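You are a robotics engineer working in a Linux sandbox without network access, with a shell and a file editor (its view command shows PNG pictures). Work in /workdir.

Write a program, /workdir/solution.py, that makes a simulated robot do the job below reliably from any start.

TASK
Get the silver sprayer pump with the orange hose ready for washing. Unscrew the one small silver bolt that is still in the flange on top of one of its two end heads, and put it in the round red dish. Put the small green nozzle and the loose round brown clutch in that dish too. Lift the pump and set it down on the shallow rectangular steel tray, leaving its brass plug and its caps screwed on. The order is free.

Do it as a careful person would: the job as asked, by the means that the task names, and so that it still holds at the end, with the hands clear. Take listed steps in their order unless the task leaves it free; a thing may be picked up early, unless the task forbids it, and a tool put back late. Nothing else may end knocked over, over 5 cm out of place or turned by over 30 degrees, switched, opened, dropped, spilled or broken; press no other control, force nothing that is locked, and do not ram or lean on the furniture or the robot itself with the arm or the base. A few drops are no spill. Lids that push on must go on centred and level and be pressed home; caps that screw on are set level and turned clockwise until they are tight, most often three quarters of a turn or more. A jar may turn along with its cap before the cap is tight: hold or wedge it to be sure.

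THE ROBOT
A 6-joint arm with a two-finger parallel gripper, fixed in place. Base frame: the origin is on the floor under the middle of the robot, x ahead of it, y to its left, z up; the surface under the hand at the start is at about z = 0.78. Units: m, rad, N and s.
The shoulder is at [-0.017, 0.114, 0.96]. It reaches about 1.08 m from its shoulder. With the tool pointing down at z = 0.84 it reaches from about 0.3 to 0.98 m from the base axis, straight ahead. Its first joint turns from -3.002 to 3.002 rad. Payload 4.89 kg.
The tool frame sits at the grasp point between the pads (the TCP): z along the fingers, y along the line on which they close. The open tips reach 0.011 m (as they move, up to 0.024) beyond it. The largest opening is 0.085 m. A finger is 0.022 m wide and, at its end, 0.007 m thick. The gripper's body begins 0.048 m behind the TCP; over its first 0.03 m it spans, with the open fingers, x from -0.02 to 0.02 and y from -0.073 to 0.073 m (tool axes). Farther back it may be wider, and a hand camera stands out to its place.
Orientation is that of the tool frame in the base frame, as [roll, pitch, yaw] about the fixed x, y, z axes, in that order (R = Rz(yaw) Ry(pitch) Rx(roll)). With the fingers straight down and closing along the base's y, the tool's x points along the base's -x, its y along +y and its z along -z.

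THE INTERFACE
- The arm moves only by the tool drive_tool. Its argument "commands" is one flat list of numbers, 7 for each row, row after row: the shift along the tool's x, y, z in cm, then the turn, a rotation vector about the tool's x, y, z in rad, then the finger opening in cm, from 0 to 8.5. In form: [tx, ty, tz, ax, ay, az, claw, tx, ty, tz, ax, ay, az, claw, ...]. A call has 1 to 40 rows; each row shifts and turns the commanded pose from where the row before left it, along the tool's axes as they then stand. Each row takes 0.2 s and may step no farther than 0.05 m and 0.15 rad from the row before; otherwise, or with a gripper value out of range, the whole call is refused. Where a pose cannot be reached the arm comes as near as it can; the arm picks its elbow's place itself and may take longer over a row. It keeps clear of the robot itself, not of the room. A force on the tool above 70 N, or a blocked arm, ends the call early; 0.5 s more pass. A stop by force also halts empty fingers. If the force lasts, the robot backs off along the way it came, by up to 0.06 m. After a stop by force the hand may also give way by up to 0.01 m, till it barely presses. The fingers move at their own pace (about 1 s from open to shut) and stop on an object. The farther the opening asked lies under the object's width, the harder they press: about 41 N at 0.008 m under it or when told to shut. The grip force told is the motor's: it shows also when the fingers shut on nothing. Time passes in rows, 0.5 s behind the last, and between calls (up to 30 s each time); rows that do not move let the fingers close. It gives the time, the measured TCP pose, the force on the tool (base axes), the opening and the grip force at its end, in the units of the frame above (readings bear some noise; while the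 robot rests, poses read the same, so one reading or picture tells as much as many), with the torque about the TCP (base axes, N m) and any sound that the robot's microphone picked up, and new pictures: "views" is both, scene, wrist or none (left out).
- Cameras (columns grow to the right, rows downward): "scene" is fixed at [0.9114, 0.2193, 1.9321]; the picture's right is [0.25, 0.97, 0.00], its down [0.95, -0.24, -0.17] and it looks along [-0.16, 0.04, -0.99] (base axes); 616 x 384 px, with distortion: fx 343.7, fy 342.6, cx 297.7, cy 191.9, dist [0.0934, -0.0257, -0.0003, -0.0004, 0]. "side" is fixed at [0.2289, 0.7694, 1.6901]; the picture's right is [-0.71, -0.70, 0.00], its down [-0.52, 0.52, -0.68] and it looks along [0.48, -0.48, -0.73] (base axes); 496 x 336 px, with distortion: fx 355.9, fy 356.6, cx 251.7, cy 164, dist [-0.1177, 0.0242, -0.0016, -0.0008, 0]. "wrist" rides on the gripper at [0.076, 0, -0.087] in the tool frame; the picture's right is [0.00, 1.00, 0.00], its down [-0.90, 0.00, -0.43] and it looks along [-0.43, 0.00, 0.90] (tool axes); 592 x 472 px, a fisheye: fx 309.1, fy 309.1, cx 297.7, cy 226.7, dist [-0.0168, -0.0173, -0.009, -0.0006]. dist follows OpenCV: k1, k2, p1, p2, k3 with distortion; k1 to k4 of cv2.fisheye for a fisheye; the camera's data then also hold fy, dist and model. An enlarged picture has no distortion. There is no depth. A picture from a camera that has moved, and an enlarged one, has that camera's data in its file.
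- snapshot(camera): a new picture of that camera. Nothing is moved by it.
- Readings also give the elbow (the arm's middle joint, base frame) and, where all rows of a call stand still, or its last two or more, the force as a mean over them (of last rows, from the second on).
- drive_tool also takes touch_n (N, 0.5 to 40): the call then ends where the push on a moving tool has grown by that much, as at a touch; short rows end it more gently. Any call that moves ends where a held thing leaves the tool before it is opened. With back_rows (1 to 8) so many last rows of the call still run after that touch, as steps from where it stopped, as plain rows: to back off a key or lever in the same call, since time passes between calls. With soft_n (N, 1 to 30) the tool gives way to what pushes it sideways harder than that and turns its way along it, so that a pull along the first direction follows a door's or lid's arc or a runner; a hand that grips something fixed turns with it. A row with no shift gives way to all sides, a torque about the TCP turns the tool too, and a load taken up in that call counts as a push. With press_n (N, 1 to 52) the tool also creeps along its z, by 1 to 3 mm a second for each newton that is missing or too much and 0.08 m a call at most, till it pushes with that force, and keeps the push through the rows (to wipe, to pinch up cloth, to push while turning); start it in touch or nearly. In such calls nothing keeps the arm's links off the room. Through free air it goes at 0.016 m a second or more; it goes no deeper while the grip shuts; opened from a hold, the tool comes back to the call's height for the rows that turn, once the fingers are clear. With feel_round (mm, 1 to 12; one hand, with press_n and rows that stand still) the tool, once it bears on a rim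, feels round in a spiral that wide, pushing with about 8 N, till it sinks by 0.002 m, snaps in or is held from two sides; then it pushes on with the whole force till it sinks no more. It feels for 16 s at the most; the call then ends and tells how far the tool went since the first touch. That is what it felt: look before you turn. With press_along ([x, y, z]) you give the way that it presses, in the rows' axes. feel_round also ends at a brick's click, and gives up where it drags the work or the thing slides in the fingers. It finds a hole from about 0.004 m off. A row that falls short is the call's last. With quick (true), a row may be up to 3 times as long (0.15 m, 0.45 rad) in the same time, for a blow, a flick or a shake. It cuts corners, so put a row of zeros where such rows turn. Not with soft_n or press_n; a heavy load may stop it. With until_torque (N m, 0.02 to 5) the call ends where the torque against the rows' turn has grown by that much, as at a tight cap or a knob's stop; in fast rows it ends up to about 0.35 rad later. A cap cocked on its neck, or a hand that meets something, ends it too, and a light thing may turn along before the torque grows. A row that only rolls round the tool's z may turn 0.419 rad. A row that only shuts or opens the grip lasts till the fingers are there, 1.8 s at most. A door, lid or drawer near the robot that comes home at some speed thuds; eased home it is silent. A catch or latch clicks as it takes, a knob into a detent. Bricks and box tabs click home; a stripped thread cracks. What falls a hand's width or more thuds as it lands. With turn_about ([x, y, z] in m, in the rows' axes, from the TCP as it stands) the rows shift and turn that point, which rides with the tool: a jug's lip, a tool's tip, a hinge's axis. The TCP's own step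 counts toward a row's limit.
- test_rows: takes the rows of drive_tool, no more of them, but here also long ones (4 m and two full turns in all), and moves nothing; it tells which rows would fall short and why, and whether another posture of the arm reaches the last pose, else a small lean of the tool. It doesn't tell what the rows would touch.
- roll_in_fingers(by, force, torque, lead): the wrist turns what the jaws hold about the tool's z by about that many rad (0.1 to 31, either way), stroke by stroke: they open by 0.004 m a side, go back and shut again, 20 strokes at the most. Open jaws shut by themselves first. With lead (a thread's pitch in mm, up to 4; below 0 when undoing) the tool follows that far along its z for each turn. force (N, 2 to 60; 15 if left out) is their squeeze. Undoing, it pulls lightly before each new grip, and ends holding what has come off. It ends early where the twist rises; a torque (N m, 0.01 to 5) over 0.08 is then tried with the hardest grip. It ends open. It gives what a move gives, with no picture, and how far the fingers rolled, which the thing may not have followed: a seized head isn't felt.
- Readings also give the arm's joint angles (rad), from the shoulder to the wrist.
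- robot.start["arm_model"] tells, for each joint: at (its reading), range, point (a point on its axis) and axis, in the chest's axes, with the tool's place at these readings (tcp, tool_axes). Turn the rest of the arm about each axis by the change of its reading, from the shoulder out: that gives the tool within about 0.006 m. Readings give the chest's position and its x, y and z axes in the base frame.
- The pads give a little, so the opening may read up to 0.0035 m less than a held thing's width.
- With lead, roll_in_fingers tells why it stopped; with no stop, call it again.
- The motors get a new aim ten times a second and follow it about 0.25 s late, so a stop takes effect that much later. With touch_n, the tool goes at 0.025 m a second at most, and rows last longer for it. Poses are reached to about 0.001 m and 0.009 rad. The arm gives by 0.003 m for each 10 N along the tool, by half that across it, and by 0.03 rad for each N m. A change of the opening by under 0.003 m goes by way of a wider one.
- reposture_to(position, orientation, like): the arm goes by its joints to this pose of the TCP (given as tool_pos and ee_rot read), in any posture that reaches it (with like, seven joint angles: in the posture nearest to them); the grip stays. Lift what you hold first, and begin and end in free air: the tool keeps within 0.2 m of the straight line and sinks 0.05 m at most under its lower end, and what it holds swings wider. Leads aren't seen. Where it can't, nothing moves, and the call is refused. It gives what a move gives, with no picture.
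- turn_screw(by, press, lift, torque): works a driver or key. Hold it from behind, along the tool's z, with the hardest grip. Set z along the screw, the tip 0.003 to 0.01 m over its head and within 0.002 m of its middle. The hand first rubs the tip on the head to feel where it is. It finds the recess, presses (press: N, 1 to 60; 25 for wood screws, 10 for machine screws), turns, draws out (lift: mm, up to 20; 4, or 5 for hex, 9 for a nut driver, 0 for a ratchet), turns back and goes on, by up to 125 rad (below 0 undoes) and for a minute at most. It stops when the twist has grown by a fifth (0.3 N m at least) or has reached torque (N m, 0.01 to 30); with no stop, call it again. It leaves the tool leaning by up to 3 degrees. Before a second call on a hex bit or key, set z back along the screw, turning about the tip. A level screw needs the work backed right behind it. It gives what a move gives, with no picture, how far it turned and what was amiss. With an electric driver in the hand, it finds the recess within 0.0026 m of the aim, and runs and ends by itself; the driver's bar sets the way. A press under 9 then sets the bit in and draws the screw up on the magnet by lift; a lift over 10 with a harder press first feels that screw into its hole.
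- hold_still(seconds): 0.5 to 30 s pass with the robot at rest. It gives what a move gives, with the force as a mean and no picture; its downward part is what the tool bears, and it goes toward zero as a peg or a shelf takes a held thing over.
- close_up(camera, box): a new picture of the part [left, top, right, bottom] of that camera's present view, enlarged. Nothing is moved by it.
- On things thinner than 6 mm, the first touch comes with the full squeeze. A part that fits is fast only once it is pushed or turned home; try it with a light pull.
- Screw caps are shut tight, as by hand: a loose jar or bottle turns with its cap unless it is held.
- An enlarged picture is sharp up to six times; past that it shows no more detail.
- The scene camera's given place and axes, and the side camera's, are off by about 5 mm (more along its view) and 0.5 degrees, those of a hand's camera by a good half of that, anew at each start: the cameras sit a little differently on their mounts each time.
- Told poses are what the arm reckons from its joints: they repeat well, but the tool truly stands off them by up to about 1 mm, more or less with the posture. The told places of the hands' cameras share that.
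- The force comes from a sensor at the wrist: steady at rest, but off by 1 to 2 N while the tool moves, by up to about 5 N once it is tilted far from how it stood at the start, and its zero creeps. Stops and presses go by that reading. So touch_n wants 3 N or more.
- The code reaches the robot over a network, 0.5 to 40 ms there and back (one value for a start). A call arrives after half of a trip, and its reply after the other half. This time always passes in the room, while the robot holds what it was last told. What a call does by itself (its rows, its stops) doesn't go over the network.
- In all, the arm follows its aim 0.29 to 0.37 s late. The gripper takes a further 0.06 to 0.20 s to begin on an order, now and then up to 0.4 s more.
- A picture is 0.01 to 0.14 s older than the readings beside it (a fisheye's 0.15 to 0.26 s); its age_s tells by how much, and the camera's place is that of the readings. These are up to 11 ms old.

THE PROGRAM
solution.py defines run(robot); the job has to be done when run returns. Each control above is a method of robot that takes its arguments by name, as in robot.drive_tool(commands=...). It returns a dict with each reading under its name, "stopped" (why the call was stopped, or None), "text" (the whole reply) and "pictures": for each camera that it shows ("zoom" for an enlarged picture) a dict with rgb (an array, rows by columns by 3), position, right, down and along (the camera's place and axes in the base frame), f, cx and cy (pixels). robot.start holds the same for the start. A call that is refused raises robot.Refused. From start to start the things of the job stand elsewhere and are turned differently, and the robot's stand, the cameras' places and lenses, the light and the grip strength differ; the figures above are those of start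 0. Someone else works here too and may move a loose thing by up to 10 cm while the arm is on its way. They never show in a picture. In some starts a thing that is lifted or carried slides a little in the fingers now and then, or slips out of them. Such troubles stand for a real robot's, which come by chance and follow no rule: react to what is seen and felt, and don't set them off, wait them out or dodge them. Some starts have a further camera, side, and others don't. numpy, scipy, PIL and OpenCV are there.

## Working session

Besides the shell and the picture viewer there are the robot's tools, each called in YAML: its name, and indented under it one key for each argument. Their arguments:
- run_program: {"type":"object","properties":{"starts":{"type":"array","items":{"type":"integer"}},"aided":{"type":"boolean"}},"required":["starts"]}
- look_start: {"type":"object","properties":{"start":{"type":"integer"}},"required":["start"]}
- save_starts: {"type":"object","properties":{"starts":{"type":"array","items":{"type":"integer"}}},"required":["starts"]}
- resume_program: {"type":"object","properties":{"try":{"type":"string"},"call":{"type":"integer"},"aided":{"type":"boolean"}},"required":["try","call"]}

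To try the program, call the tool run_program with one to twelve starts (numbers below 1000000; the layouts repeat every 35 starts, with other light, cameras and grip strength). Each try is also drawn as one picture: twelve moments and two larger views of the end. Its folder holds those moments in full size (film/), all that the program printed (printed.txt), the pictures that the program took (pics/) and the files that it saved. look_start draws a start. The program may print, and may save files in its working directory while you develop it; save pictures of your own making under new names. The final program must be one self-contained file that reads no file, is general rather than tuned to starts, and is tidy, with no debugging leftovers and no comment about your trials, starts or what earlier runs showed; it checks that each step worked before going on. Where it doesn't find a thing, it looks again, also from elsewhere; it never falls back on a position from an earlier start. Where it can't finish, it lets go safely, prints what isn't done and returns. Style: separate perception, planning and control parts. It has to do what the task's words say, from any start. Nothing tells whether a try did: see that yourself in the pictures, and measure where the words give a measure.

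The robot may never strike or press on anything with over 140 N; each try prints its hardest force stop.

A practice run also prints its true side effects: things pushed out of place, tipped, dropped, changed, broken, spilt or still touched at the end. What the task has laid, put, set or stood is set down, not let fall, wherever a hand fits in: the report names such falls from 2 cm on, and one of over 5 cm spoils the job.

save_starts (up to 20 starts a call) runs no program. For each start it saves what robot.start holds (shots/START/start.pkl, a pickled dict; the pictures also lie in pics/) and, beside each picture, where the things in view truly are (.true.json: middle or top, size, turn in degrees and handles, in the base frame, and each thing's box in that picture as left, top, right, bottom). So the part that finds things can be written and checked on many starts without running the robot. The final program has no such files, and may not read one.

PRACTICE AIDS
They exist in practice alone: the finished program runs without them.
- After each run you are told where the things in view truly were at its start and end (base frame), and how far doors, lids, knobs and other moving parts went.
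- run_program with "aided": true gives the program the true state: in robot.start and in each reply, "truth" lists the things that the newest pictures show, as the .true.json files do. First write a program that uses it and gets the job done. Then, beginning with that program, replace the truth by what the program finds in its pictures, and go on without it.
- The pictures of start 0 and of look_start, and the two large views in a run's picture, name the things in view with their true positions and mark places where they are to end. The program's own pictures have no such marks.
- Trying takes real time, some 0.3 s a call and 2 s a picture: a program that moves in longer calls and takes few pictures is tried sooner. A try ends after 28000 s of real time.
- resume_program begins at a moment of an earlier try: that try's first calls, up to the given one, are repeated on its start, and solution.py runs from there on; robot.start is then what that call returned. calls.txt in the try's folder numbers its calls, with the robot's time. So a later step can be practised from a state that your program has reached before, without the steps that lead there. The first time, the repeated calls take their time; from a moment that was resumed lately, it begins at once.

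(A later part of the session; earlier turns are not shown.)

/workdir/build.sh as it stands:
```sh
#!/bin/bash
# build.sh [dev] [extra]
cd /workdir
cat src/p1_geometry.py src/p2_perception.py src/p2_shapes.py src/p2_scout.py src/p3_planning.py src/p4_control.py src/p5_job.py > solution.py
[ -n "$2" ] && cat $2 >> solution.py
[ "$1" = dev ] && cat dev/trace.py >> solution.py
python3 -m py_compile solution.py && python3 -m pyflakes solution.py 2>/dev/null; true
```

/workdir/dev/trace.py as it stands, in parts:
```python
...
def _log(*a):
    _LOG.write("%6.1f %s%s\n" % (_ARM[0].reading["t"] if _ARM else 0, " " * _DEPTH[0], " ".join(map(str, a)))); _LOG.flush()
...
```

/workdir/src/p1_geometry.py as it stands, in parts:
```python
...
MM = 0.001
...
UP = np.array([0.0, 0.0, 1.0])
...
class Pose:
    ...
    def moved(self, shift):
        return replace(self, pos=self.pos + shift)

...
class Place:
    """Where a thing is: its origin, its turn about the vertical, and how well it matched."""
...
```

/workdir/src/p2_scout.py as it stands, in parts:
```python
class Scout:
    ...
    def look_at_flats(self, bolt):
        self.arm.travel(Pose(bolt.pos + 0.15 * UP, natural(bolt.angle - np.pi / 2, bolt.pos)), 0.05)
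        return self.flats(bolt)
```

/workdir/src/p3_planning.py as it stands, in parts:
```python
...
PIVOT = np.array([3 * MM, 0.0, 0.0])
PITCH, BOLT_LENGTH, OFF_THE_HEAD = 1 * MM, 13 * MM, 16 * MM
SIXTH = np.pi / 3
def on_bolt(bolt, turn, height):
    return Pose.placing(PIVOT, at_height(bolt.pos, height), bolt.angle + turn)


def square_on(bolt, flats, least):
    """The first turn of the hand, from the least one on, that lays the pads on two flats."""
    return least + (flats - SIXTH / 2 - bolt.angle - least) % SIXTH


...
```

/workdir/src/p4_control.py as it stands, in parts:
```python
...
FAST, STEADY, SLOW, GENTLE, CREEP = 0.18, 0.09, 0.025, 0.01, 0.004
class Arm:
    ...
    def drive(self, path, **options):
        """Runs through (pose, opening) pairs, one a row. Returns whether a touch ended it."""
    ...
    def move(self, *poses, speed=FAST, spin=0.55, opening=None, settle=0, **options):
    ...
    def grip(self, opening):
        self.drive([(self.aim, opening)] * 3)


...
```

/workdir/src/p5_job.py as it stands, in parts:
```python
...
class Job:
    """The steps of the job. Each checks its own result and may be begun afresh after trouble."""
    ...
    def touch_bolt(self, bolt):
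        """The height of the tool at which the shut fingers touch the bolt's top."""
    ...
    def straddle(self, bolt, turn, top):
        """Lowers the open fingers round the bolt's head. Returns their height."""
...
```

```bash
cd /workdir; sed -n '490,496p;525,584p;1214,1232p;1258,1277p' runs/031_start28/log.txt | cut -c1-170
```

```text
 730.6 > let_go 
 730.6  > release 
 730.6   . #357 rows 3  -> [848.4 315.  892.1] F[ 0.9 -0.3  0.3] Mz -0.04 w8.0 
 732.0   . #358 rows 6  -> [848.2 315.1 922.2] F[ 1.2 -0.1 -0.3] Mz -0.06 w8.0 
 733.8  . #359 rows 3  -> [ 848.2  315.2 1000. ] F[1.3 0.3 0.2] Mz -0.04 w8.0 
 735.1 > put_in_dish  bolt
 735.1  > find  dish
 756.3   > take_bolt_out  P(805.7 429.1 780.0 a9.4 s0.57) P(845.8 313.0 780.0 a9.4 s0.43) P(855.6 164.6 780.0 a0.0 s0.78)
 756.3    > touch_bolt  P(845.8 313.0 780.0 a9.4 s0.43)
 756.3     . #376 rows 22  -> [852.1 314.  898.1] F[0.9 0.2 0.2] Mz -0.02 w0.0 
 761.5     . #377 rows 21 touch -> [851.7 313.8 891.6] F[1.3 0.3 1.5] Mz -0.04 w0.0 stopped in row 12: the force on the tool changed by as much as was asked; the commande
 764.4     . #378 rows 2  -> [851.8 313.9 897.7] F[ 1.   0.4 -0.1] Mz -0.06 w0.0 
 765.4    touch_bolt -> 0.8916 
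 765.4    > loosen_by_hand  P(845.8 313.0 785.5 a9.4 s0.43) 0.8916
 765.4     . #379 rows 22  -> [846.  312.9 935.3] F[1.1 0.  0.2] Mz -0.02 w50.0 
 770.5     locate V124 bolt head P(845.8 313.0 785.5 a9.4 s0.43) 0.002 3.142 -> P(845.8 313.1 785.5 a-13.1 s0.56) 
 770.5     > straddle  P(845.8 313.0 785.5 a9.4 s0.43) 0.1309 0.8916
 770.5      . #382 rows 23  -> [848.6 314.3 898.3] F[0.9 0.5 0.5] Mz -0.03 w16.0 
 775.8      . #383 rows 15 touch -> [848.5 314.3 886.7] F[1.5 0.2 0.6] Mz -0.04 w16.0 
 779.4      . #384 rows 1  -> [848.5 314.3 886.9] F[1.1 0.1 0.5] Mz -0.05 w16.0 
 780.3     straddle -> 0.887 
 780.3     . #385 rows 9 turn_ -> [848.1 315.1 887. ] F[ 1.9 -1.   0.1] Mz -0.09 w11.5 
 782.9     . #386 rows 3  -> [848.1 315.1 887. ] F[0.9 0.3 1. ] Mz -0.03 w16.0 
 784.3     . #387 rows 29  -> [846.2 313.8 934.9] F[1.  0.  0.7] Mz -0.04 w50.0 
 790.8     locate V126 bolt head P(845.8 313.0 785.5 a9.4 s0.43) 0.002 3.142 -> P(846.0 313.1 785.5 a-11.8 s0.55) 
 790.8    loosen_by_hand -> False 
 790.8    > loosen_with_spanner  P(805.7 429.1 780.0 a9.4 s0.57) P(845.8 313.0 785.5 a9.4 s0.43) 0.8916
 790.8     locate V128 bolt head P(845.8 313.0 785.5 a9.4 s0.43) 0.002 3.142 -> P(846.0 313.1 785.5 a-13.1 s0.55) 
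 790.8     > lift_spanner 
 790.8      > find  10 mm spanner
 790.8       . #392 rows 20  -> [769.8 233.4 999.8] F[ 0.8 -0.1  0.7] Mz -0.04 w50.0 
 795.6       locate V129 10 mm spanner P(796.5 228.1 780.0 a0.0 s0.00) 0.13 -> P(747.4 225.8 780.0 a-153.2 s0.74) 
 795.6       locate V130 10 mm spanner P(747.4 225.8 780.0 a-153.2 s0.74) 0.008 0.3 -> P(747.7 226.6 780.0 a-153.2 s0.83) 
 795.6      find -> [V129 P(747.7 226.6 780.0 a-153.2 s0.83)] 
 795.6      > take  10 mm spanner V129 P(747.7 226.6 780.0 a-153.2 s0.83)
 795.6       plan_grasp 10 mm spanner P(747.7 226.6 780.0 a-153.2 s0.83) V129 arr -> T(781.6 243.7 804.4 y26.8 l0.0) 
 795.6       . #395 rows 8  -> [781.9 244.5 864.1] F[ 1.3 -0.1  1. ] Mz -0.03 w23.9 
 800.4       locate V132 10 mm spanner P(747.7 226.6 780.0 a-153.2 s0.83) 0.008 0.3 -> P(747.2 226.3 780.0 a-153.0 s0.72) 
 800.4       . #398 rows 1  -> [781.9 244.5 864.2] F[1.  0.  0.9] Mz -0.03 w23.9 
 801.9       . #399 rows 11 touch -> [781.  244.2 809.8] F[0.5 0.  0.3] Mz -0.01 w23.9 
 804.7       . #400 rows 9 touch -> [780.9 244.  804.2] F[1.  0.4 1.1] Mz -0.03 w23.9 stopped in row 8: the force on the tool changed by as much as was asked; the command
 806.9       . #401 rows 2  -> [781.3 242.9 805.1] F[ 0.6  0.6 -0.1] Mz -0.04 w23.9 
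 807.9       . #402 rows 3  -> [781.3 242.9 805.2] F[0.6 0.4 0.3] Mz -0.05 w8.4 
 809.6      take -> P(747.2 226.3 780.0 a-153.0 s0.72) 
 809.6      . #403 rows 4  -> [781.4 243.1 808.8] F[1.1 0.5 0. ] Mz -0.06 w8.4 
 811.0      . #404 rows 12  -> [719.  211.1 908.6] F[ 0.2 -0.1  0.2] Mz -0.04 w8.4 
 814.0      > spanner_in_hand  P(747.2 226.3 780.0 a-153.0 s0.72) T(781.1 243.5 805.0 y27.0 l0.0)
 814.0       locate V133 10 mm spanner P(685.3 193.6 883.6 a-152.6 s0.72) 0.012 0.3 -> P(685.2 193.1 883.6 a-152.7 s0.45) 
 814.0      spanner_in_hand -> [P(685.2 193.1 883.6 a-152.7 s0.45) T(719.0 211.1 908.6 y27.4 l-0.1)] 
 814.0     lift_spanner -> [P(685.2 193.1 883.6 a-152.7 s0.45) T(719.0 211.1 908.6 y27.4 l-0.1)] 
 814.0     > pull_spanner  P(685.2 193.1 883.6 a-152.7 s0.45) T(719.0 211.1 908.6 y27.4 l-0.1) [845.8 313.  888.2] 1.341
 814.0      . #406 rows 25  -> [833.6 256.2 887.6] F[1.3 0.2 0. ] Mz -0.05 w8.4 
 820.3      . #407 rows 2  -> [832.6 256.1 888.5] F[1.  0.6 0.4] Mz -0.04 w8.4 
 821.3      . #408 rows 2  -> [833.4 256.3 888.3] F[ 0.8 -0.3  0.2] Mz -0.04 w8.4 
 822.4      . #409 rows 5 press,press -> [834.6 261.6 888.3] F[ 0.7  0.  -0.3] Mz -0.06 w8.4 
 824.0      . #410 rows 5 press,press -> [834.8 265.8 888. ] F[ 0.8 -2.1 -0.1] Mz -0.08 w8.4 
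 825.6      . #411 rows 5 press,press -> [835.4 267.5 888.9] F[ 2.5 -1.4  0.1] Mz -0.15 w8.4 
 827.2      . #412 rows 5 press,press -> [836.7 269.6 888.6] F[ 0.3 -0.3 -0.2] Mz 0.02 w8.4 
 828.9      . #413 rows 5 press,press -> [836.9 273.5 888. ] F[ 3.6 -1.7  0.8] Mz -0.13 w8.4 
 830.5      . #414 rows 18  -> [864.  279.6 887.3] F[ 5.3  1.9 -1.9] Mz -0.64 w17.2 
 834.8      . #415 rows 7  -> [873.5 259.4 887.5] F[0.6 7.3 0.3] Mz -0.64 w15.5 
 836.8     ! pull_spanner Slipped('what the fingers held has slipped out')
 836.8    ! loosen_with_spanner Slipped('what the fingers held has slipped out')
 836.8   ! take_bolt_out Slipped('what the fingers held has slipped out')
 836.8  ! fetch Slipped('what the fingers held has slipped out')
 836.8 ! put_in_dish Slipped('what the fingers held has slipped out')
 836.8 > let_go 
1807.2    > touch_bolt  P(568.0 239.5 780.0 a90.4 s0.24)
1807.2     . #974 rows 22  -> [567.4 245.6 897.7] F[0.7 0.1 0.1] Mz -0.02 w0.0 
1812.3     . #975 rows 21 touch -> [567.3 245.7 891.7] F[1.4 0.1 1. ] Mz -0.02 w0.0 stopped in row 10: the force on the tool changed by as much as was asked; the commande
1814.8     . #976 rows 2  -> [568.8 244.9 898.2] F[ 1.3 -0.1 -0.4] Mz -0.04 w0.0 
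1815.8    touch_bolt -> 0.8917 
1815.8    > loosen_by_hand  P(568.0 239.5 785.6 a90.4 s0.24) 0.8917
1815.8     . #977 rows 22  -> [568.3 239.5 935.3] F[1.3 0.1 0.4] Mz -0.04 w50.0 
1820.9     locate V408 bolt head P(568.0 239.5 785.6 a90.4 s0.24) 0.002 3.142 -> P(567.7 239.5 785.6 a65.5 s0.47) 
1820.9     > straddle  P(568.0 239.5 785.6 a90.4 s0.24) 0.08832 0.8917
1820.9      . #980 rows 23  -> [568.1 242.6 899.2] F[1.4 0.3 0.5] Mz -0.02 w16.0 
1826.2      . #981 rows 15 touch -> [568.1 242.4 887.5] F[1.5 0.2 0.2] Mz -0.02 w16.0 
1829.8      . #982 rows 1  -> [568.1 242.4 887.5] F[1.3 0.1 0.2] Mz -0.03 w16.0 
1830.7     straddle -> 0.8871 
1830.7     . #983 rows 9 turn_ -> [566.4 241.7 887.3] F[3.9 0.7 0.4] Mz -0.10 w11.5 
1833.5     . #984 rows 3  -> [566.5 241.7 887.3] F[ 1.  -0.3  0.3] Mz -0.03 w16.4 
1835.1     . #985 rows 29  -> [567.4 239.6 935.4] F[1.  0.  0.2] Mz -0.01 w50.0 
1841.6     locate V410 bolt head P(568.0 239.5 785.6 a90.4 s0.24) 0.002 3.142 -> P(568.1 239.4 785.6 a69.3 s0.48) 
1841.6    loosen_by_hand -> False 
1841.6    > loosen_with_spanner  P(447.0 217.8 780.0 a90.4 s0.47) P(568.0 239.5 785.6 a90.4 s0.24) 0.8917
1870.0     > pull_spanner  P(928.4 303.5 883.9 a23.6 s0.45) T(893.2 288.2 908.8 y-156.3 l0.2) [568.  239.5 888.3] -3.504
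1870.0      . #1006 rows 26  -> [622.9 218.3 888.6] F[1.5 0.2 0. ] Mz -0.02 w8.4 
1876.5      . #1007 rows 2  -> [622.9 218.3 888.5] F[ 1.6 -0.3 -0.3] Mz -0.02 w8.4 
1877.5      . #1008 rows 2  -> [622.5 219.3 887.5] F[ 1.3 -0.3 -0.7] Mz -0.02 w8.4 
1878.6      . #1009 rows 5 press,press -> [621.2 219.9 887.6] F[ 1.4 -0.2 -0.5] Mz -0.05 w8.4 
1880.2      . #1010 rows 5 press,press -> [620.6 219.8 888.2] F[ 1.4  0.  -1. ] Mz -0.05 w8.4 
1881.8      . #1011 rows 5 press,press -> [618.6 218.8 888. ] F[ 1.6 -0.5 -0.7] Mz -0.04 w8.4 
1883.5      . #1012 rows 5 press,press -> [618.3 222.  887.6] F[ 1.8 -0.7 -0.9] Mz -0.03 w8.4 
1885.1      . #1013 rows 5 press,press -> [616.3 218.5 888.7] F[ 1.5  0.1 -0.3] Mz -0.05 w8.4 
1886.8      . #1014 rows 5 press,press -> [616.6 223.2 888. ] F[ 1.3 -0.8 -1.5] Mz -0.05 w8.4 
1888.4      . #1015 rows 5 press,press -> [615.3 221.2 888.1] F[ 1.5  0.  -0.7] Mz -0.04 w8.4 
1890.0      . #1016 rows 5 press,press -> [614.8 222.2 887.9] F[ 1.6 -0.3 -0.6] Mz -0.05 w8.4 
1891.6      . #1017 rows 5 press,press -> [613.8 221.9 888. ] F[ 3.6  2.2 -0.4] Mz -0.17 w8.4 
1893.3      . #1018 rows 5 press,press -> [613.5 222.  887.9] F[ 1.6  0.1 -0.8] Mz -0.08 w8.4 
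1894.9      . #1019 rows 18  -> [613.1 222.9 888.7] F[ 2.  -0.5 -0.4] Mz -0.06 w8.4 
1899.1      . #1020 rows 7  -> [636.4 214.  888.2] F[ 0.3 -0.2 -0.7] Mz -0.04 w8.4 
1901.2     > spanner_in_hand  P(928.4 303.5 883.9 a23.6 s0.45) T(893.2 288.2 908.8 y-156.3 l0.2)
1901.2      locate V419 10 mm spanner P(600.5 227.5 863.3 a159.5 s0.45) 0.012 0.3 -> P(597.7 227.5 863.3 a159.5 s0.40) 
1901.2     spanner_in_hand -> [P(597.7 227.5 863.3 a159.5 s0.40) T(636.4 214.0 888.2 y-20.3 l0.1)] 
1901.2     locate V421 bolt head P(568.0 239.5 785.6 a90.4 s0.24) 0.002 3.142 -> P(567.6 239.2 785.6 a66.6 s0.42) 
```

```bash
cd /workdir; cat dev/m.py; python3 dev/m.py v/a.png 4 400 runs/031_start28/V088.jpg runs/031_start28/V101.jpg runs/031_start28/V103.jpg runs/031_start28/V111.jpg runs/031_start28/V124.jpg runs/031_start28/V126.jpg runs/031_start28/V408.jpg runs/031_start28/V410.jpg runs/031_start28/V117.jpg runs/031_start28/V120.jpg runs/031_start28/V122.jpg runs/031_start28/V421.jpg
```

```text
import sys,cv2,numpy as np
# usage: m.py out cols size files...
out,cols,size=sys.argv[1],int(sys.argv[2]),int(sys.argv[3])
ims=[]
for f in sys.argv[4:]:
    im=cv2.imread(f); s=size/im.shape[1]
    im=cv2.resize(im,None,fx=s,fy=s,interpolation=cv2.INTER_CUBIC if s>1 else cv2.INTER_AREA)
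    cv2.putText(im,'/'.join(f.split('/')[-3:]).replace('pics/','').replace('.png',''),(3,14),0,0.45,(0,255,255),1)
    ims.append(im)
H=max(i.shape[0] for i in ims)
ims=[cv2.copyMakeBorder(i,0,H-i.shape[0],0,size-i.shape[1],0) for i in ims]
while len(ims)%cols: ims.append(np.zeros_like(ims[0]))
cv2.imwrite(out,np.vstack([np.hstack(ims[i:i+cols]) for i in range(0,len(ims),cols)]))
```

View /workdir/v/a.png

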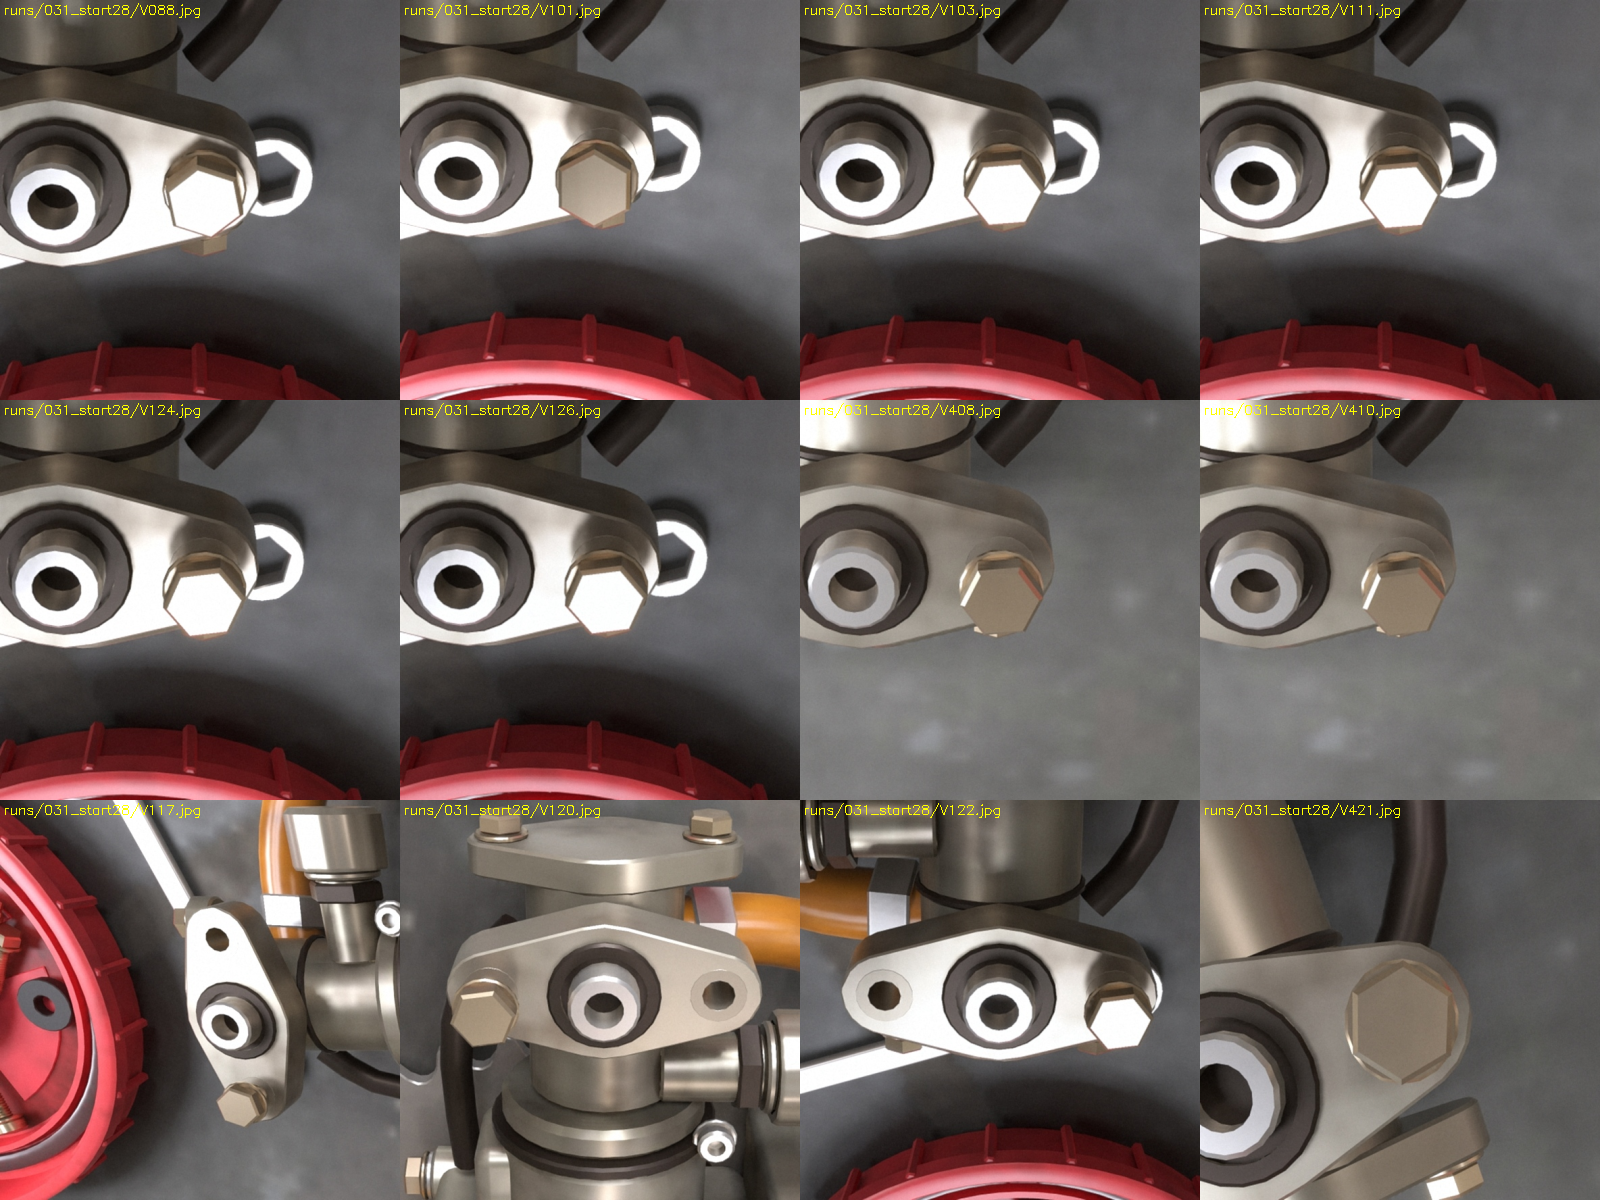

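```bash
cd /workdir; ls runs/031_start28 | grep -v '^V' ; sed -n '300,303p;354,360p;374,378p' runs/031_start28/calls.txt | cut -c1-330; cat dev/x2.py | head -40
```

```text
calls.txt
film
film.png
log.txt
pics
printed.txt
solution.py
views.pkl
300 625.4 s drive_tool
301 631.0 s drive_tool
302 633.4 s drive_tool
303 634.8 s drive_tool
354 726.5 s drive_tool
355 727.4 s drive_tool
356 730.6 s drive_tool
357 732.0 s drive_tool
358 733.8 s drive_tool
359 735.1 s drive_tool
360 737.1 s drive_tool
374 756.3 s snapshot
375 756.3 s close_up
376 761.5 s drive_tool
377 764.4 s drive_tool
378 765.4 s drive_tool


def run(robot):
    job = Job(robot); arm, scout, hand = job.arm, job.scout, job.hand
    pump, bolt = scout.study_flanges()
    dish, floor = scout.dish()
    rng = np.random.default_rng(int(dish.pos[0] * 1e4))
    for part, name in ((LOOSE_CLUTCH, "loose clutch"), (LOOSE_NOZZLE, "green nozzle")):
        start = None
        for k, u in enumerate((0.15, 0.45, 0.7, 0.8, None)):
            for j in range(2):
                try:
                    job.fetch(part, dish); break
                except Trouble as e:
                    _log("FAILED", e); hand.let_go()
            else: break
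            start = arm.pose.pos if start is None else start
            if u is None:
                job.lay_in_dish(part, dish, floor, fingertip(part.width)); break
            way = (dish.pos - start) * (1, 1, 0)
            u = min(u, 1 - (0.085 + part.radius) / np.linalg.norm(way))
            end = reach_for(start + u * way - 0.03 * way / np.linalg.norm(way), bearing(start + u * way) - 0.4, part.width, OVER_RIMS)
            hand.carry_across(end, fingertip(part.width))
            arm.move(pulled_in(end.moved(0.04 * way / np.linalg.norm(way))), speed=STEADY, opening=part.opening + 0.01)
            hand.let_go()
            arm.travel(viewpoint(at_height(arm.pose.pos, BENCH)))
            _log("TRUTH", [(t["centre"], t.get("yaw"), t.get("tilt")) for t in robot.snapshot(camera="wrist")["truth"] if t["name"] == name])
    job.attempt("pump", job.set_pump_in_tray); hand.let_go()
```

```bash
cd /workdir; cat > dev/x3.py <<'EOF'


def run(robot):
    job = Job(robot); arm, scout, hand = job.arm, job.scout, job.hand
    bolt = Place(np.array([0.8458, 0.3130, 0.7855]), np.radians(9.4)); top = 0.8916
    def truth():
        _log("TRUTH", [t for t in robot.snapshot(camera="wrist").get("truth", []) if "bolt" in t["name"] and t.get("centre", [0,0,0])[2] > 0.82])
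    flats = scout.look_at_flats(bolt); truth()
    turn = square_on(bolt, flats, -SIXTH / 2)
    height = job.straddle(bolt, turn, top)
    arm.grip(0.0)
    held = on_bolt(bolt, turn, height)
    try:
        for up in (1, 2, 3, 4, 6, 8):
            arm.drive([(held.moved(up * MM * UP), 0.0)] * 4, turn_about=list(PIVOT))
    except Trouble as e:
        _log("T", e)
    truth()
    if arm.width > 0.008:
        arm.move(arm.aim.moved(0.02 * UP), speed=SLOW); truth()
        return
    arm.grip(OFF_THE_HEAD)
    top = job.touch_bolt(bolt)
    for d in (-0.5, 0.5, 0.5):
        flats = scout.look_at_flats(bolt); truth()
        turn = square_on(bolt, flats, -SIXTH / 2 - d / 2)
        height = job.straddle(bolt, turn, top)
        arm.grip(0.0)
        for k in range(1, 6):
            arm.drive([(on_bolt(bolt, turn + d * k / 5, height), 0.0)] * 3, turn_about=list(PIVOT))
        arm.grip(OFF_THE_HEAD)
    flats = scout.look_at_flats(bolt); truth()
EOF
./build.sh dev dev/x3.py
```

```text
(no output)
```

resume_program:
  try: "031_start28"
  call: 359
  aided: true

```text
start 28: the program ran to its end; ended at 765 s after 18 calls; force stops 0; side effects: spanner tipped; spanner was pushed out of place; head bolt is still touched; picture: runs/032_start28/film.png
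truly, at the start (base frame, m): green nozzle middle [0.644, 0.31, 0.784], turned -158.0 degrees; red tank lid middle [0.856, 0.164, 0.794], turned 1.0 degrees; sprayer pump middle [0.77, 0.425, 0.825], turned -82.0 degrees; steel parts tray middle [0.45, 0.18, 0.791], turned -90.0 degrees; loose clutch middle [0.646, 0.27, 0.785], turned -90.0 degrees; small screwdriver middle [0.595, -0.001, 0.786], turned 162.0 degrees; blue rag middle [0.72, 0.017, 0.793]; 4.5 mm T-handle hex key middle [0.666, -0.082, 0.785], turned -80.0 degrees; long T-spanner middle [0.702, -0.064, 0.796], turned 16.0 degrees; 3 mm T-handle hex key middle [0.714, -0.098, 0.787], turned -117.0 degrees; 10 mm spanner middle [0.729, 0.282, 0.783], turned -92.0 degrees; stubby screw middle [0.808, 0.167, 0.789], turned -149.0 degrees; head bolt middle [0.817, 0.146, 0.789], turned -16.0 degrees; 4 mm T-handle hex key middle [0.794, -0.059, 0.785], turned -86.0 degrees; grease cup middle [0.775, 0.331, 0.833], turned 98.0 degrees; steel pin middle [0.8, -0.016, 0.789], turned -172.0 degrees
truly, at the end (base frame, m): green nozzle middle [0.905, 0.168, 0.788], turned -177.0 degrees; red tank lid middle [0.856, 0.164, 0.794], turned 1.0 degrees; right head's rear bolt hole middle [0.846, 0.313, 0.85], turned -81.0 degrees; sprayer pump middle [0.77, 0.423, 0.825], turned -81.0 degrees; steel parts tray middle [0.45, 0.18, 0.791], turned -90.0 degrees; loose clutch middle [0.853, 0.166, 0.797], turned -129.0 degrees; head bolt middle [0.846, 0.313, 0.887], turned -43.0 degrees; grease cup middle [0.778, 0.329, 0.833], turned 99.0 degrees; drain plug middle [0.823, 0.432, 0.865], turned -81.0 degrees; oil cap middle [0.857, 0.437, 0.829], turned -81.0 degrees; 10 mm spanner middle [0.806, 0.256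, 0.782], turned -153.0 degrees; plunger seal middle [0.854, 0.211, 0.787], turned 1.0 degrees; 20 mm hexagon screw middle [0.841, 0.197, 0.788], turned -107.0 degrees; 14 mm hexagon screw middle [0.83, 0.194, 0.788], turned 45.0 degrees; long socket screw middle [0.887, 0.184, 0.788], turned -86.0 degrees; long socket screw middle [0.825, 0.17, 0.788], turned -120.0 degrees
truly, parts that move: clutch drum turns from 0 (shut) to 360 (open) degrees: 0 at the start, 0 to 0 on the way, 0 at the end; clutch rotor turns from 0 (shut) to 360 (open) degrees: 0 at the start, 0 to 0 on the way, 0 at the end; primer bulb slides from 0 (shut) to 6 (open) mm: -0 at the start, -0 to -0 on the way, -0 at the end
```

```bash
cd /workdir; d=$(ls -d runs/* | tail -1); echo $d; cut -c1-420 $d/log.txt
```

```text
runs/032_start28
 735.1 . #1 rows 25  -> [845.3 312.  935.5] F[1.4 0.3 0.7] Mz -0.03 w50.4 
 741.3 locate V1 bolt head P(845.8 313.0 785.5 a9.4 s0.00) 0.002 3.142 -> P(845.9 313.8 785.5 a-13.1 s0.57) 
 741.3 TRUTH [{'name': "right head's rear bolt hole", 'centre': [0.846, 0.313, 0.85], 'size': [0.011, 0.011, 0.012], 'yaw': -81.0, 'tilt': 0, 'foot_top_z': [0.844, 0.856]}, {'name': 'head bolt', 'centre': [0.846, 0.313, 0.859], 'size': [0.012, 0.01, 0.017], 'yaw': -42.0, 'tilt': 0, 'foot_top_z': [0.85, 0.868]}]
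 741.3 > straddle  P(845.8 313.0 785.5 a9.4 s0.00) 0.1309 0.8916
 741.3  . #5 rows 23  -> [848.6 313.2 898.8] F[1.3 0.1 0.6] Mz -0.03 w15.5 
 746.7  . #6 rows 15 touch -> [848.5 313.5 886.8] F[1.3 0.6 0.4] Mz -0.03 w15.5 
 750.3  . #7 rows 1  -> [848.6 313.5 886.9] F[0.9 0.2 0.8] Mz -0.04 w15.5 
 751.1 straddle -> 0.887 
 751.1 . #8 rows 3  -> [848.5 313.8 886.9] F[1.  1.4 0.8] Mz -0.04 w10.1 
 752.8 . #9 rows 4 turn_ -> [848.7 313.6 888.8] F[1.5 0.2 0.9] Mz -0.04 w10.1 
 755.1 . #10 rows 4 turn_ -> [848.6 313.8 889.5] F[1.  0.1 0.2] Mz -0.02 w10.1 
 757.4 . #11 rows 4 turn_ -> [848.6 313.8 889.5] F[ 0.7 -0.1 -0.2] Mz -0.03 w10.1 
 758.8 . #12 rows 4 turn_ -> [848.6 313.8 890.7] F[0.3 0.2 0.1] Mz -0.04 w10.1 
 760.2 . #13 rows 4 turn_ -> [848.5 313.7 892.6] F[ 1.4  0.1 -0.7] Mz -0.04 w10.1 
 761.7 . #14 rows 4 turn_ -> [848.3 313.6 894.6] F[1.1 0.2 0.2] Mz -0.05 w10.1 
 763.1 TRUTH [{'name': "right head's rear bolt hole", 'centre': [0.846, 0.313, 0.85], 'size': [0.011, 0.011, 0.012], 'yaw': -81.0, 'tilt': 0, 'foot_top_z': [0.844, 0.856]}, {'name': 'head bolt', 'centre': [0.846, 0.313, 0.866], 'size': [0.012, 0.01, 0.017], 'yaw': -43.0, 'tilt': 0, 'foot_top_z': [0.858, 0.875]}]
 763.1 . #16 rows 4  -> [848.6 313.8 915. ] F[ 1.6  0.  -0.2] Mz -0.04 w10.1 
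 764.6 TRUTH [{'name': "right head's rear bolt hole", 'centre': [0.846, 0.313, 0.85], 'size': [0.011, 0.011, 0.012], 'yaw': -81.0, 'tilt': 0, 'foot_top_z': [0.844, 0.856]}, {'name': 'head bolt', 'centre': [0.846, 0.313, 0.887], 'size': [0.012, 0.01, 0.017], 'yaw': -43.0, 'tilt': 0, 'foot_top_z': [0.878, 0.895]}]
```

```bash
cd /workdir; for d in runs/*/; do n=$(grep -c "roll_in_fingers" $d/solution.py 2>/dev/null); p=$(grep -c "press_n" $d/solution.py 2>/dev/null); u=$(grep -c "until_torque" $d/solution.py 2>/dev/null); echo -n "$(basename $d):r$n/p$p/u$u "; done; echo; ls dev; awk '/> put_in_dish  nozzle/{c++} c==1' runs/031_start20/log.txt | cut -c1-190 | head -40
```

```text
003_start0:r0/p0/u0 004_start0:r0/p0/u0 005_start0:r0/p0/u0 006_start0:r1/p0/u0 007_start0:r0/p0/u0 008_start0:r1/p0/u0 009_start0:r0/p0/u0 010_start0:r0/p0/u0 011_start0:r0/p0/u0 012_start0:r0/p0/u0 013_start2:r0/p0/u0 014_start1:r0/p0/u0 014_start10:r0/p0/u0 014_start11:r0/p0/u0 014_start12:r0/p0/u0 014_start13:r0/p0/u0 014_start3:r0/p0/u0 014_start4:r0/p0/u0 014_start5:r0/p0/u0 014_start6:r0/p0/u0 014_start7:r0/p0/u0 014_start8:r0/p0/u0 014_start9:r0/p0/u0 015_start9:r0/p0/u0 016_start9:r2/p0/u0 017_start9:r0/p0/u0 018_start9:r0/p0/u0 019_start9:r0/p0/u0 020_start9:r0/p0/u1 021_start9:r0/p1/u0 022_start0:r0/p1/u0 022_start1:r0/p1/u0 022_start14:r0/p1/u0 022_start17:r0/p1/u0 022_start2:r0/p1/u0 022_start20:r0/p1/u0 022_start28:r0/p1/u0 022_start9:r0/p1/u0 023_start0:r0/p1/u0 024_start1:r0/p1/u0 024_start14:r0/p1/u0 024_start17:r0/p1/u0 024_start2:r0/p1/u0 024_start20:r0/p1/u0 024_start28:r0/p1/u0 024_start9:r0/p1/u0 025_start0:r0/p3/u0 026_start1:r0/p3/u0 026_start2:r0/p3/u0 026_start20:r0/p3/u0 026_start9:r0/p3/u0 027_start0:r0/p3/u0 027_start13:r0/p3/u0 027_start20:r0/p3/u0 027_start5:r0/p3/u0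 028_start13:r0/p3/u0 028_start20:r0/p3/u0 028_start5:r0/p3/u0 029_start1:r0/p3/u0 029_start17:r0/p3/u0 029_start2:r0/p3/u0 029_start20:r0/p3/u0 030_start1:r0/p3/u0 030_start13:r0/p3/u0 030_start28:r0/p3/u0 031_start1:r0/p3/u0 031_start13:r0/p3/u0 031_start20:r0/p3/u0 031_start28:r0/p3/u0 032_start28:r0/p3/u0 
ba.py
ba2.py
base.py
cal.pkl
collect.py
core.py
dishes.py
dump.py
e1.py
e10.py
e11.py
e12.py
e13.py
e14.py
e15.py
e16.py
e2.py
e3.py
e4.py
e5.py
e6.py
e7.py
e8.py
e9.py
ed.py
list.py
m.py
mont.py
ortho.py
t1.py
t2.py
t3.py
t4.py
t5.py
t6.py
t7.py
t8.py
trace.py
x1.py
x2.py
x3.py
  69.1 > put_in_dish  nozzle
  69.1  > find  dish
  69.1   . #42 rows 3  -> [1003.1  -20.3  999.7] F[ 0.1  0.8 -0.9] Mz -0.07 w59.1 
  70.5   locate V19 dish P(1047.3 -21.8 780.0 a0.0 s0.65) 0.13 -> P(1046.5 -20.2 780.0 a0.0 s0.64) 
  70.5   locate V20 dish P(1046.5 -20.2 780.0 a0.0 s0.64) 0.008 0.3 -> P(1047.1 -20.2 780.0 a0.0 s0.65) 
  70.5  find -> [V19 P(1047.1 -20.2 780.0 a0.0 s0.65)] 
  70.5  > fetch  nozzle P(1047.1 -20.2 780.0 a0.0 s0.65)
  70.5   > find  nozzle
  70.5    candidates V nozzle -> [] 
  70.5    . #46 rows 17  -> [ 600.   301.1 1119.2] F[ 0.7  0.  -0.2] Mz 0.00 w59.1 
  74.7    candidates V21 nozzle -> [P(642.9 359.7 780.0 a25.3 s0.71)] 
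  74.7    . #48 rows 8  -> [656.  368.6 999. ] F[ 0.6  0.2 -0.1] Mz 0.00 w59.1 
  77.2    locate V22 nozzle P(642.9 359.7 780.0 a25.3 s0.71) 0.13 -> P(644.1 359.0 780.0 a29.7 s0.73) 
  77.2    locate V23 nozzle P(644.1 359.0 780.0 a29.7 s0.73) 0.008 0.3 -> P(644.1 361.5 780.0 a17.9 s0.78) 
  77.2   find -> [V22 P(644.1 361.5 780.0 a17.9 s0.78)] 
  77.2   > take  nozzle V22 P(644.1 361.5 780.0 a17.9 s0.78)
  77.2    plan_grasp nozzle P(644.1 361.5 780.0 a17.9 s0.78) V22 arr -> T(644.1 361.5 804.4 y17.9 l0.0) 
  77.2    . #51 rows 9  -> [644.9 362.3 863.6] F[ 0.2  0.6 -0.4] Mz -0.03 w26.1 
  79.9    locate V25 nozzle P(644.1 361.5 780.0 a17.9 s0.78) 0.008 0.3 -> P(643.1 359.2 780.0 a26.8 s0.78) 
  79.9    . #54 rows 2  -> [644.  360.1 862.4] F[ 0.3  0.3 -0.4] Mz 0.00 w26.1 
  81.0    . #55 rows 11 touch -> [643.9 360.2 809. ] F[ 0.1  0.4 -0.5] Mz 0.00 w26.1 
  83.8    . #56 rows 9 touch -> [644.2 360.3 803.4] F[0.4 0.5 0.3] Mz -0.01 w26.1 stopped in row 8: the force on the tool changed by as much as was asked; the commanded pos
  86.0    . #57 rows 2  -> [643.2 359.3 804.7] F[0.6 0.3 0.1] Mz -0.01 w26.1 
  87.0    . #58 rows 3  -> [643.2 359.3 804.7] F[0.7 0.6 0.3] Mz 0.00 w8.4 
  88.8   take -> P(643.1 359.2 780.0 a26.8 s0.78) 
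  88.8  fetch -> 0.0244 
  88.8  > lay_in_dish  nozzle P(1047.1 -20.2 780.0 a0.0 s0.65)  0.0244
  88.8   plan_release nozzle P(1047.1 -20.2 780.0 a0.0 s0.65)  [[1019.   -16.8   26.   800. ]] -> T(1052.5 20.4 824.1 y-41.3 l30.1) 
  88.8   . #59 rows 40  -> [1024.    45.1  850. ] F[-0.5  0.5 -1.8] Mz -0.06 w0.0 stopped in row 39: the held thing left the tool; the commanded pose is now the measured on
  97.5  ! lay_in_dish Slipped('what the fingers held has slipped out')
  97.5 ! put_in_dish Slipped('what the fingers held has slipped out')
  97.5 > let_go 
  97.5  > release 
  97.5   . #60 rows 3  -> [1024.3   45.3  850.9] F[-0.3  0.3 -1.2] Mz -0.02 w8.1 
  98.7   . #61 rows 6  -> [1023.9   45.3  880.9] F[ 0.   0.1 -1.2] Mz -0.04 w8.1 
 100.5  . #62 rows 4  -> [1024.4   45.6 1000.4] F[-0.3  0.7 -1.2] Mz -0.06 w8.1 
```

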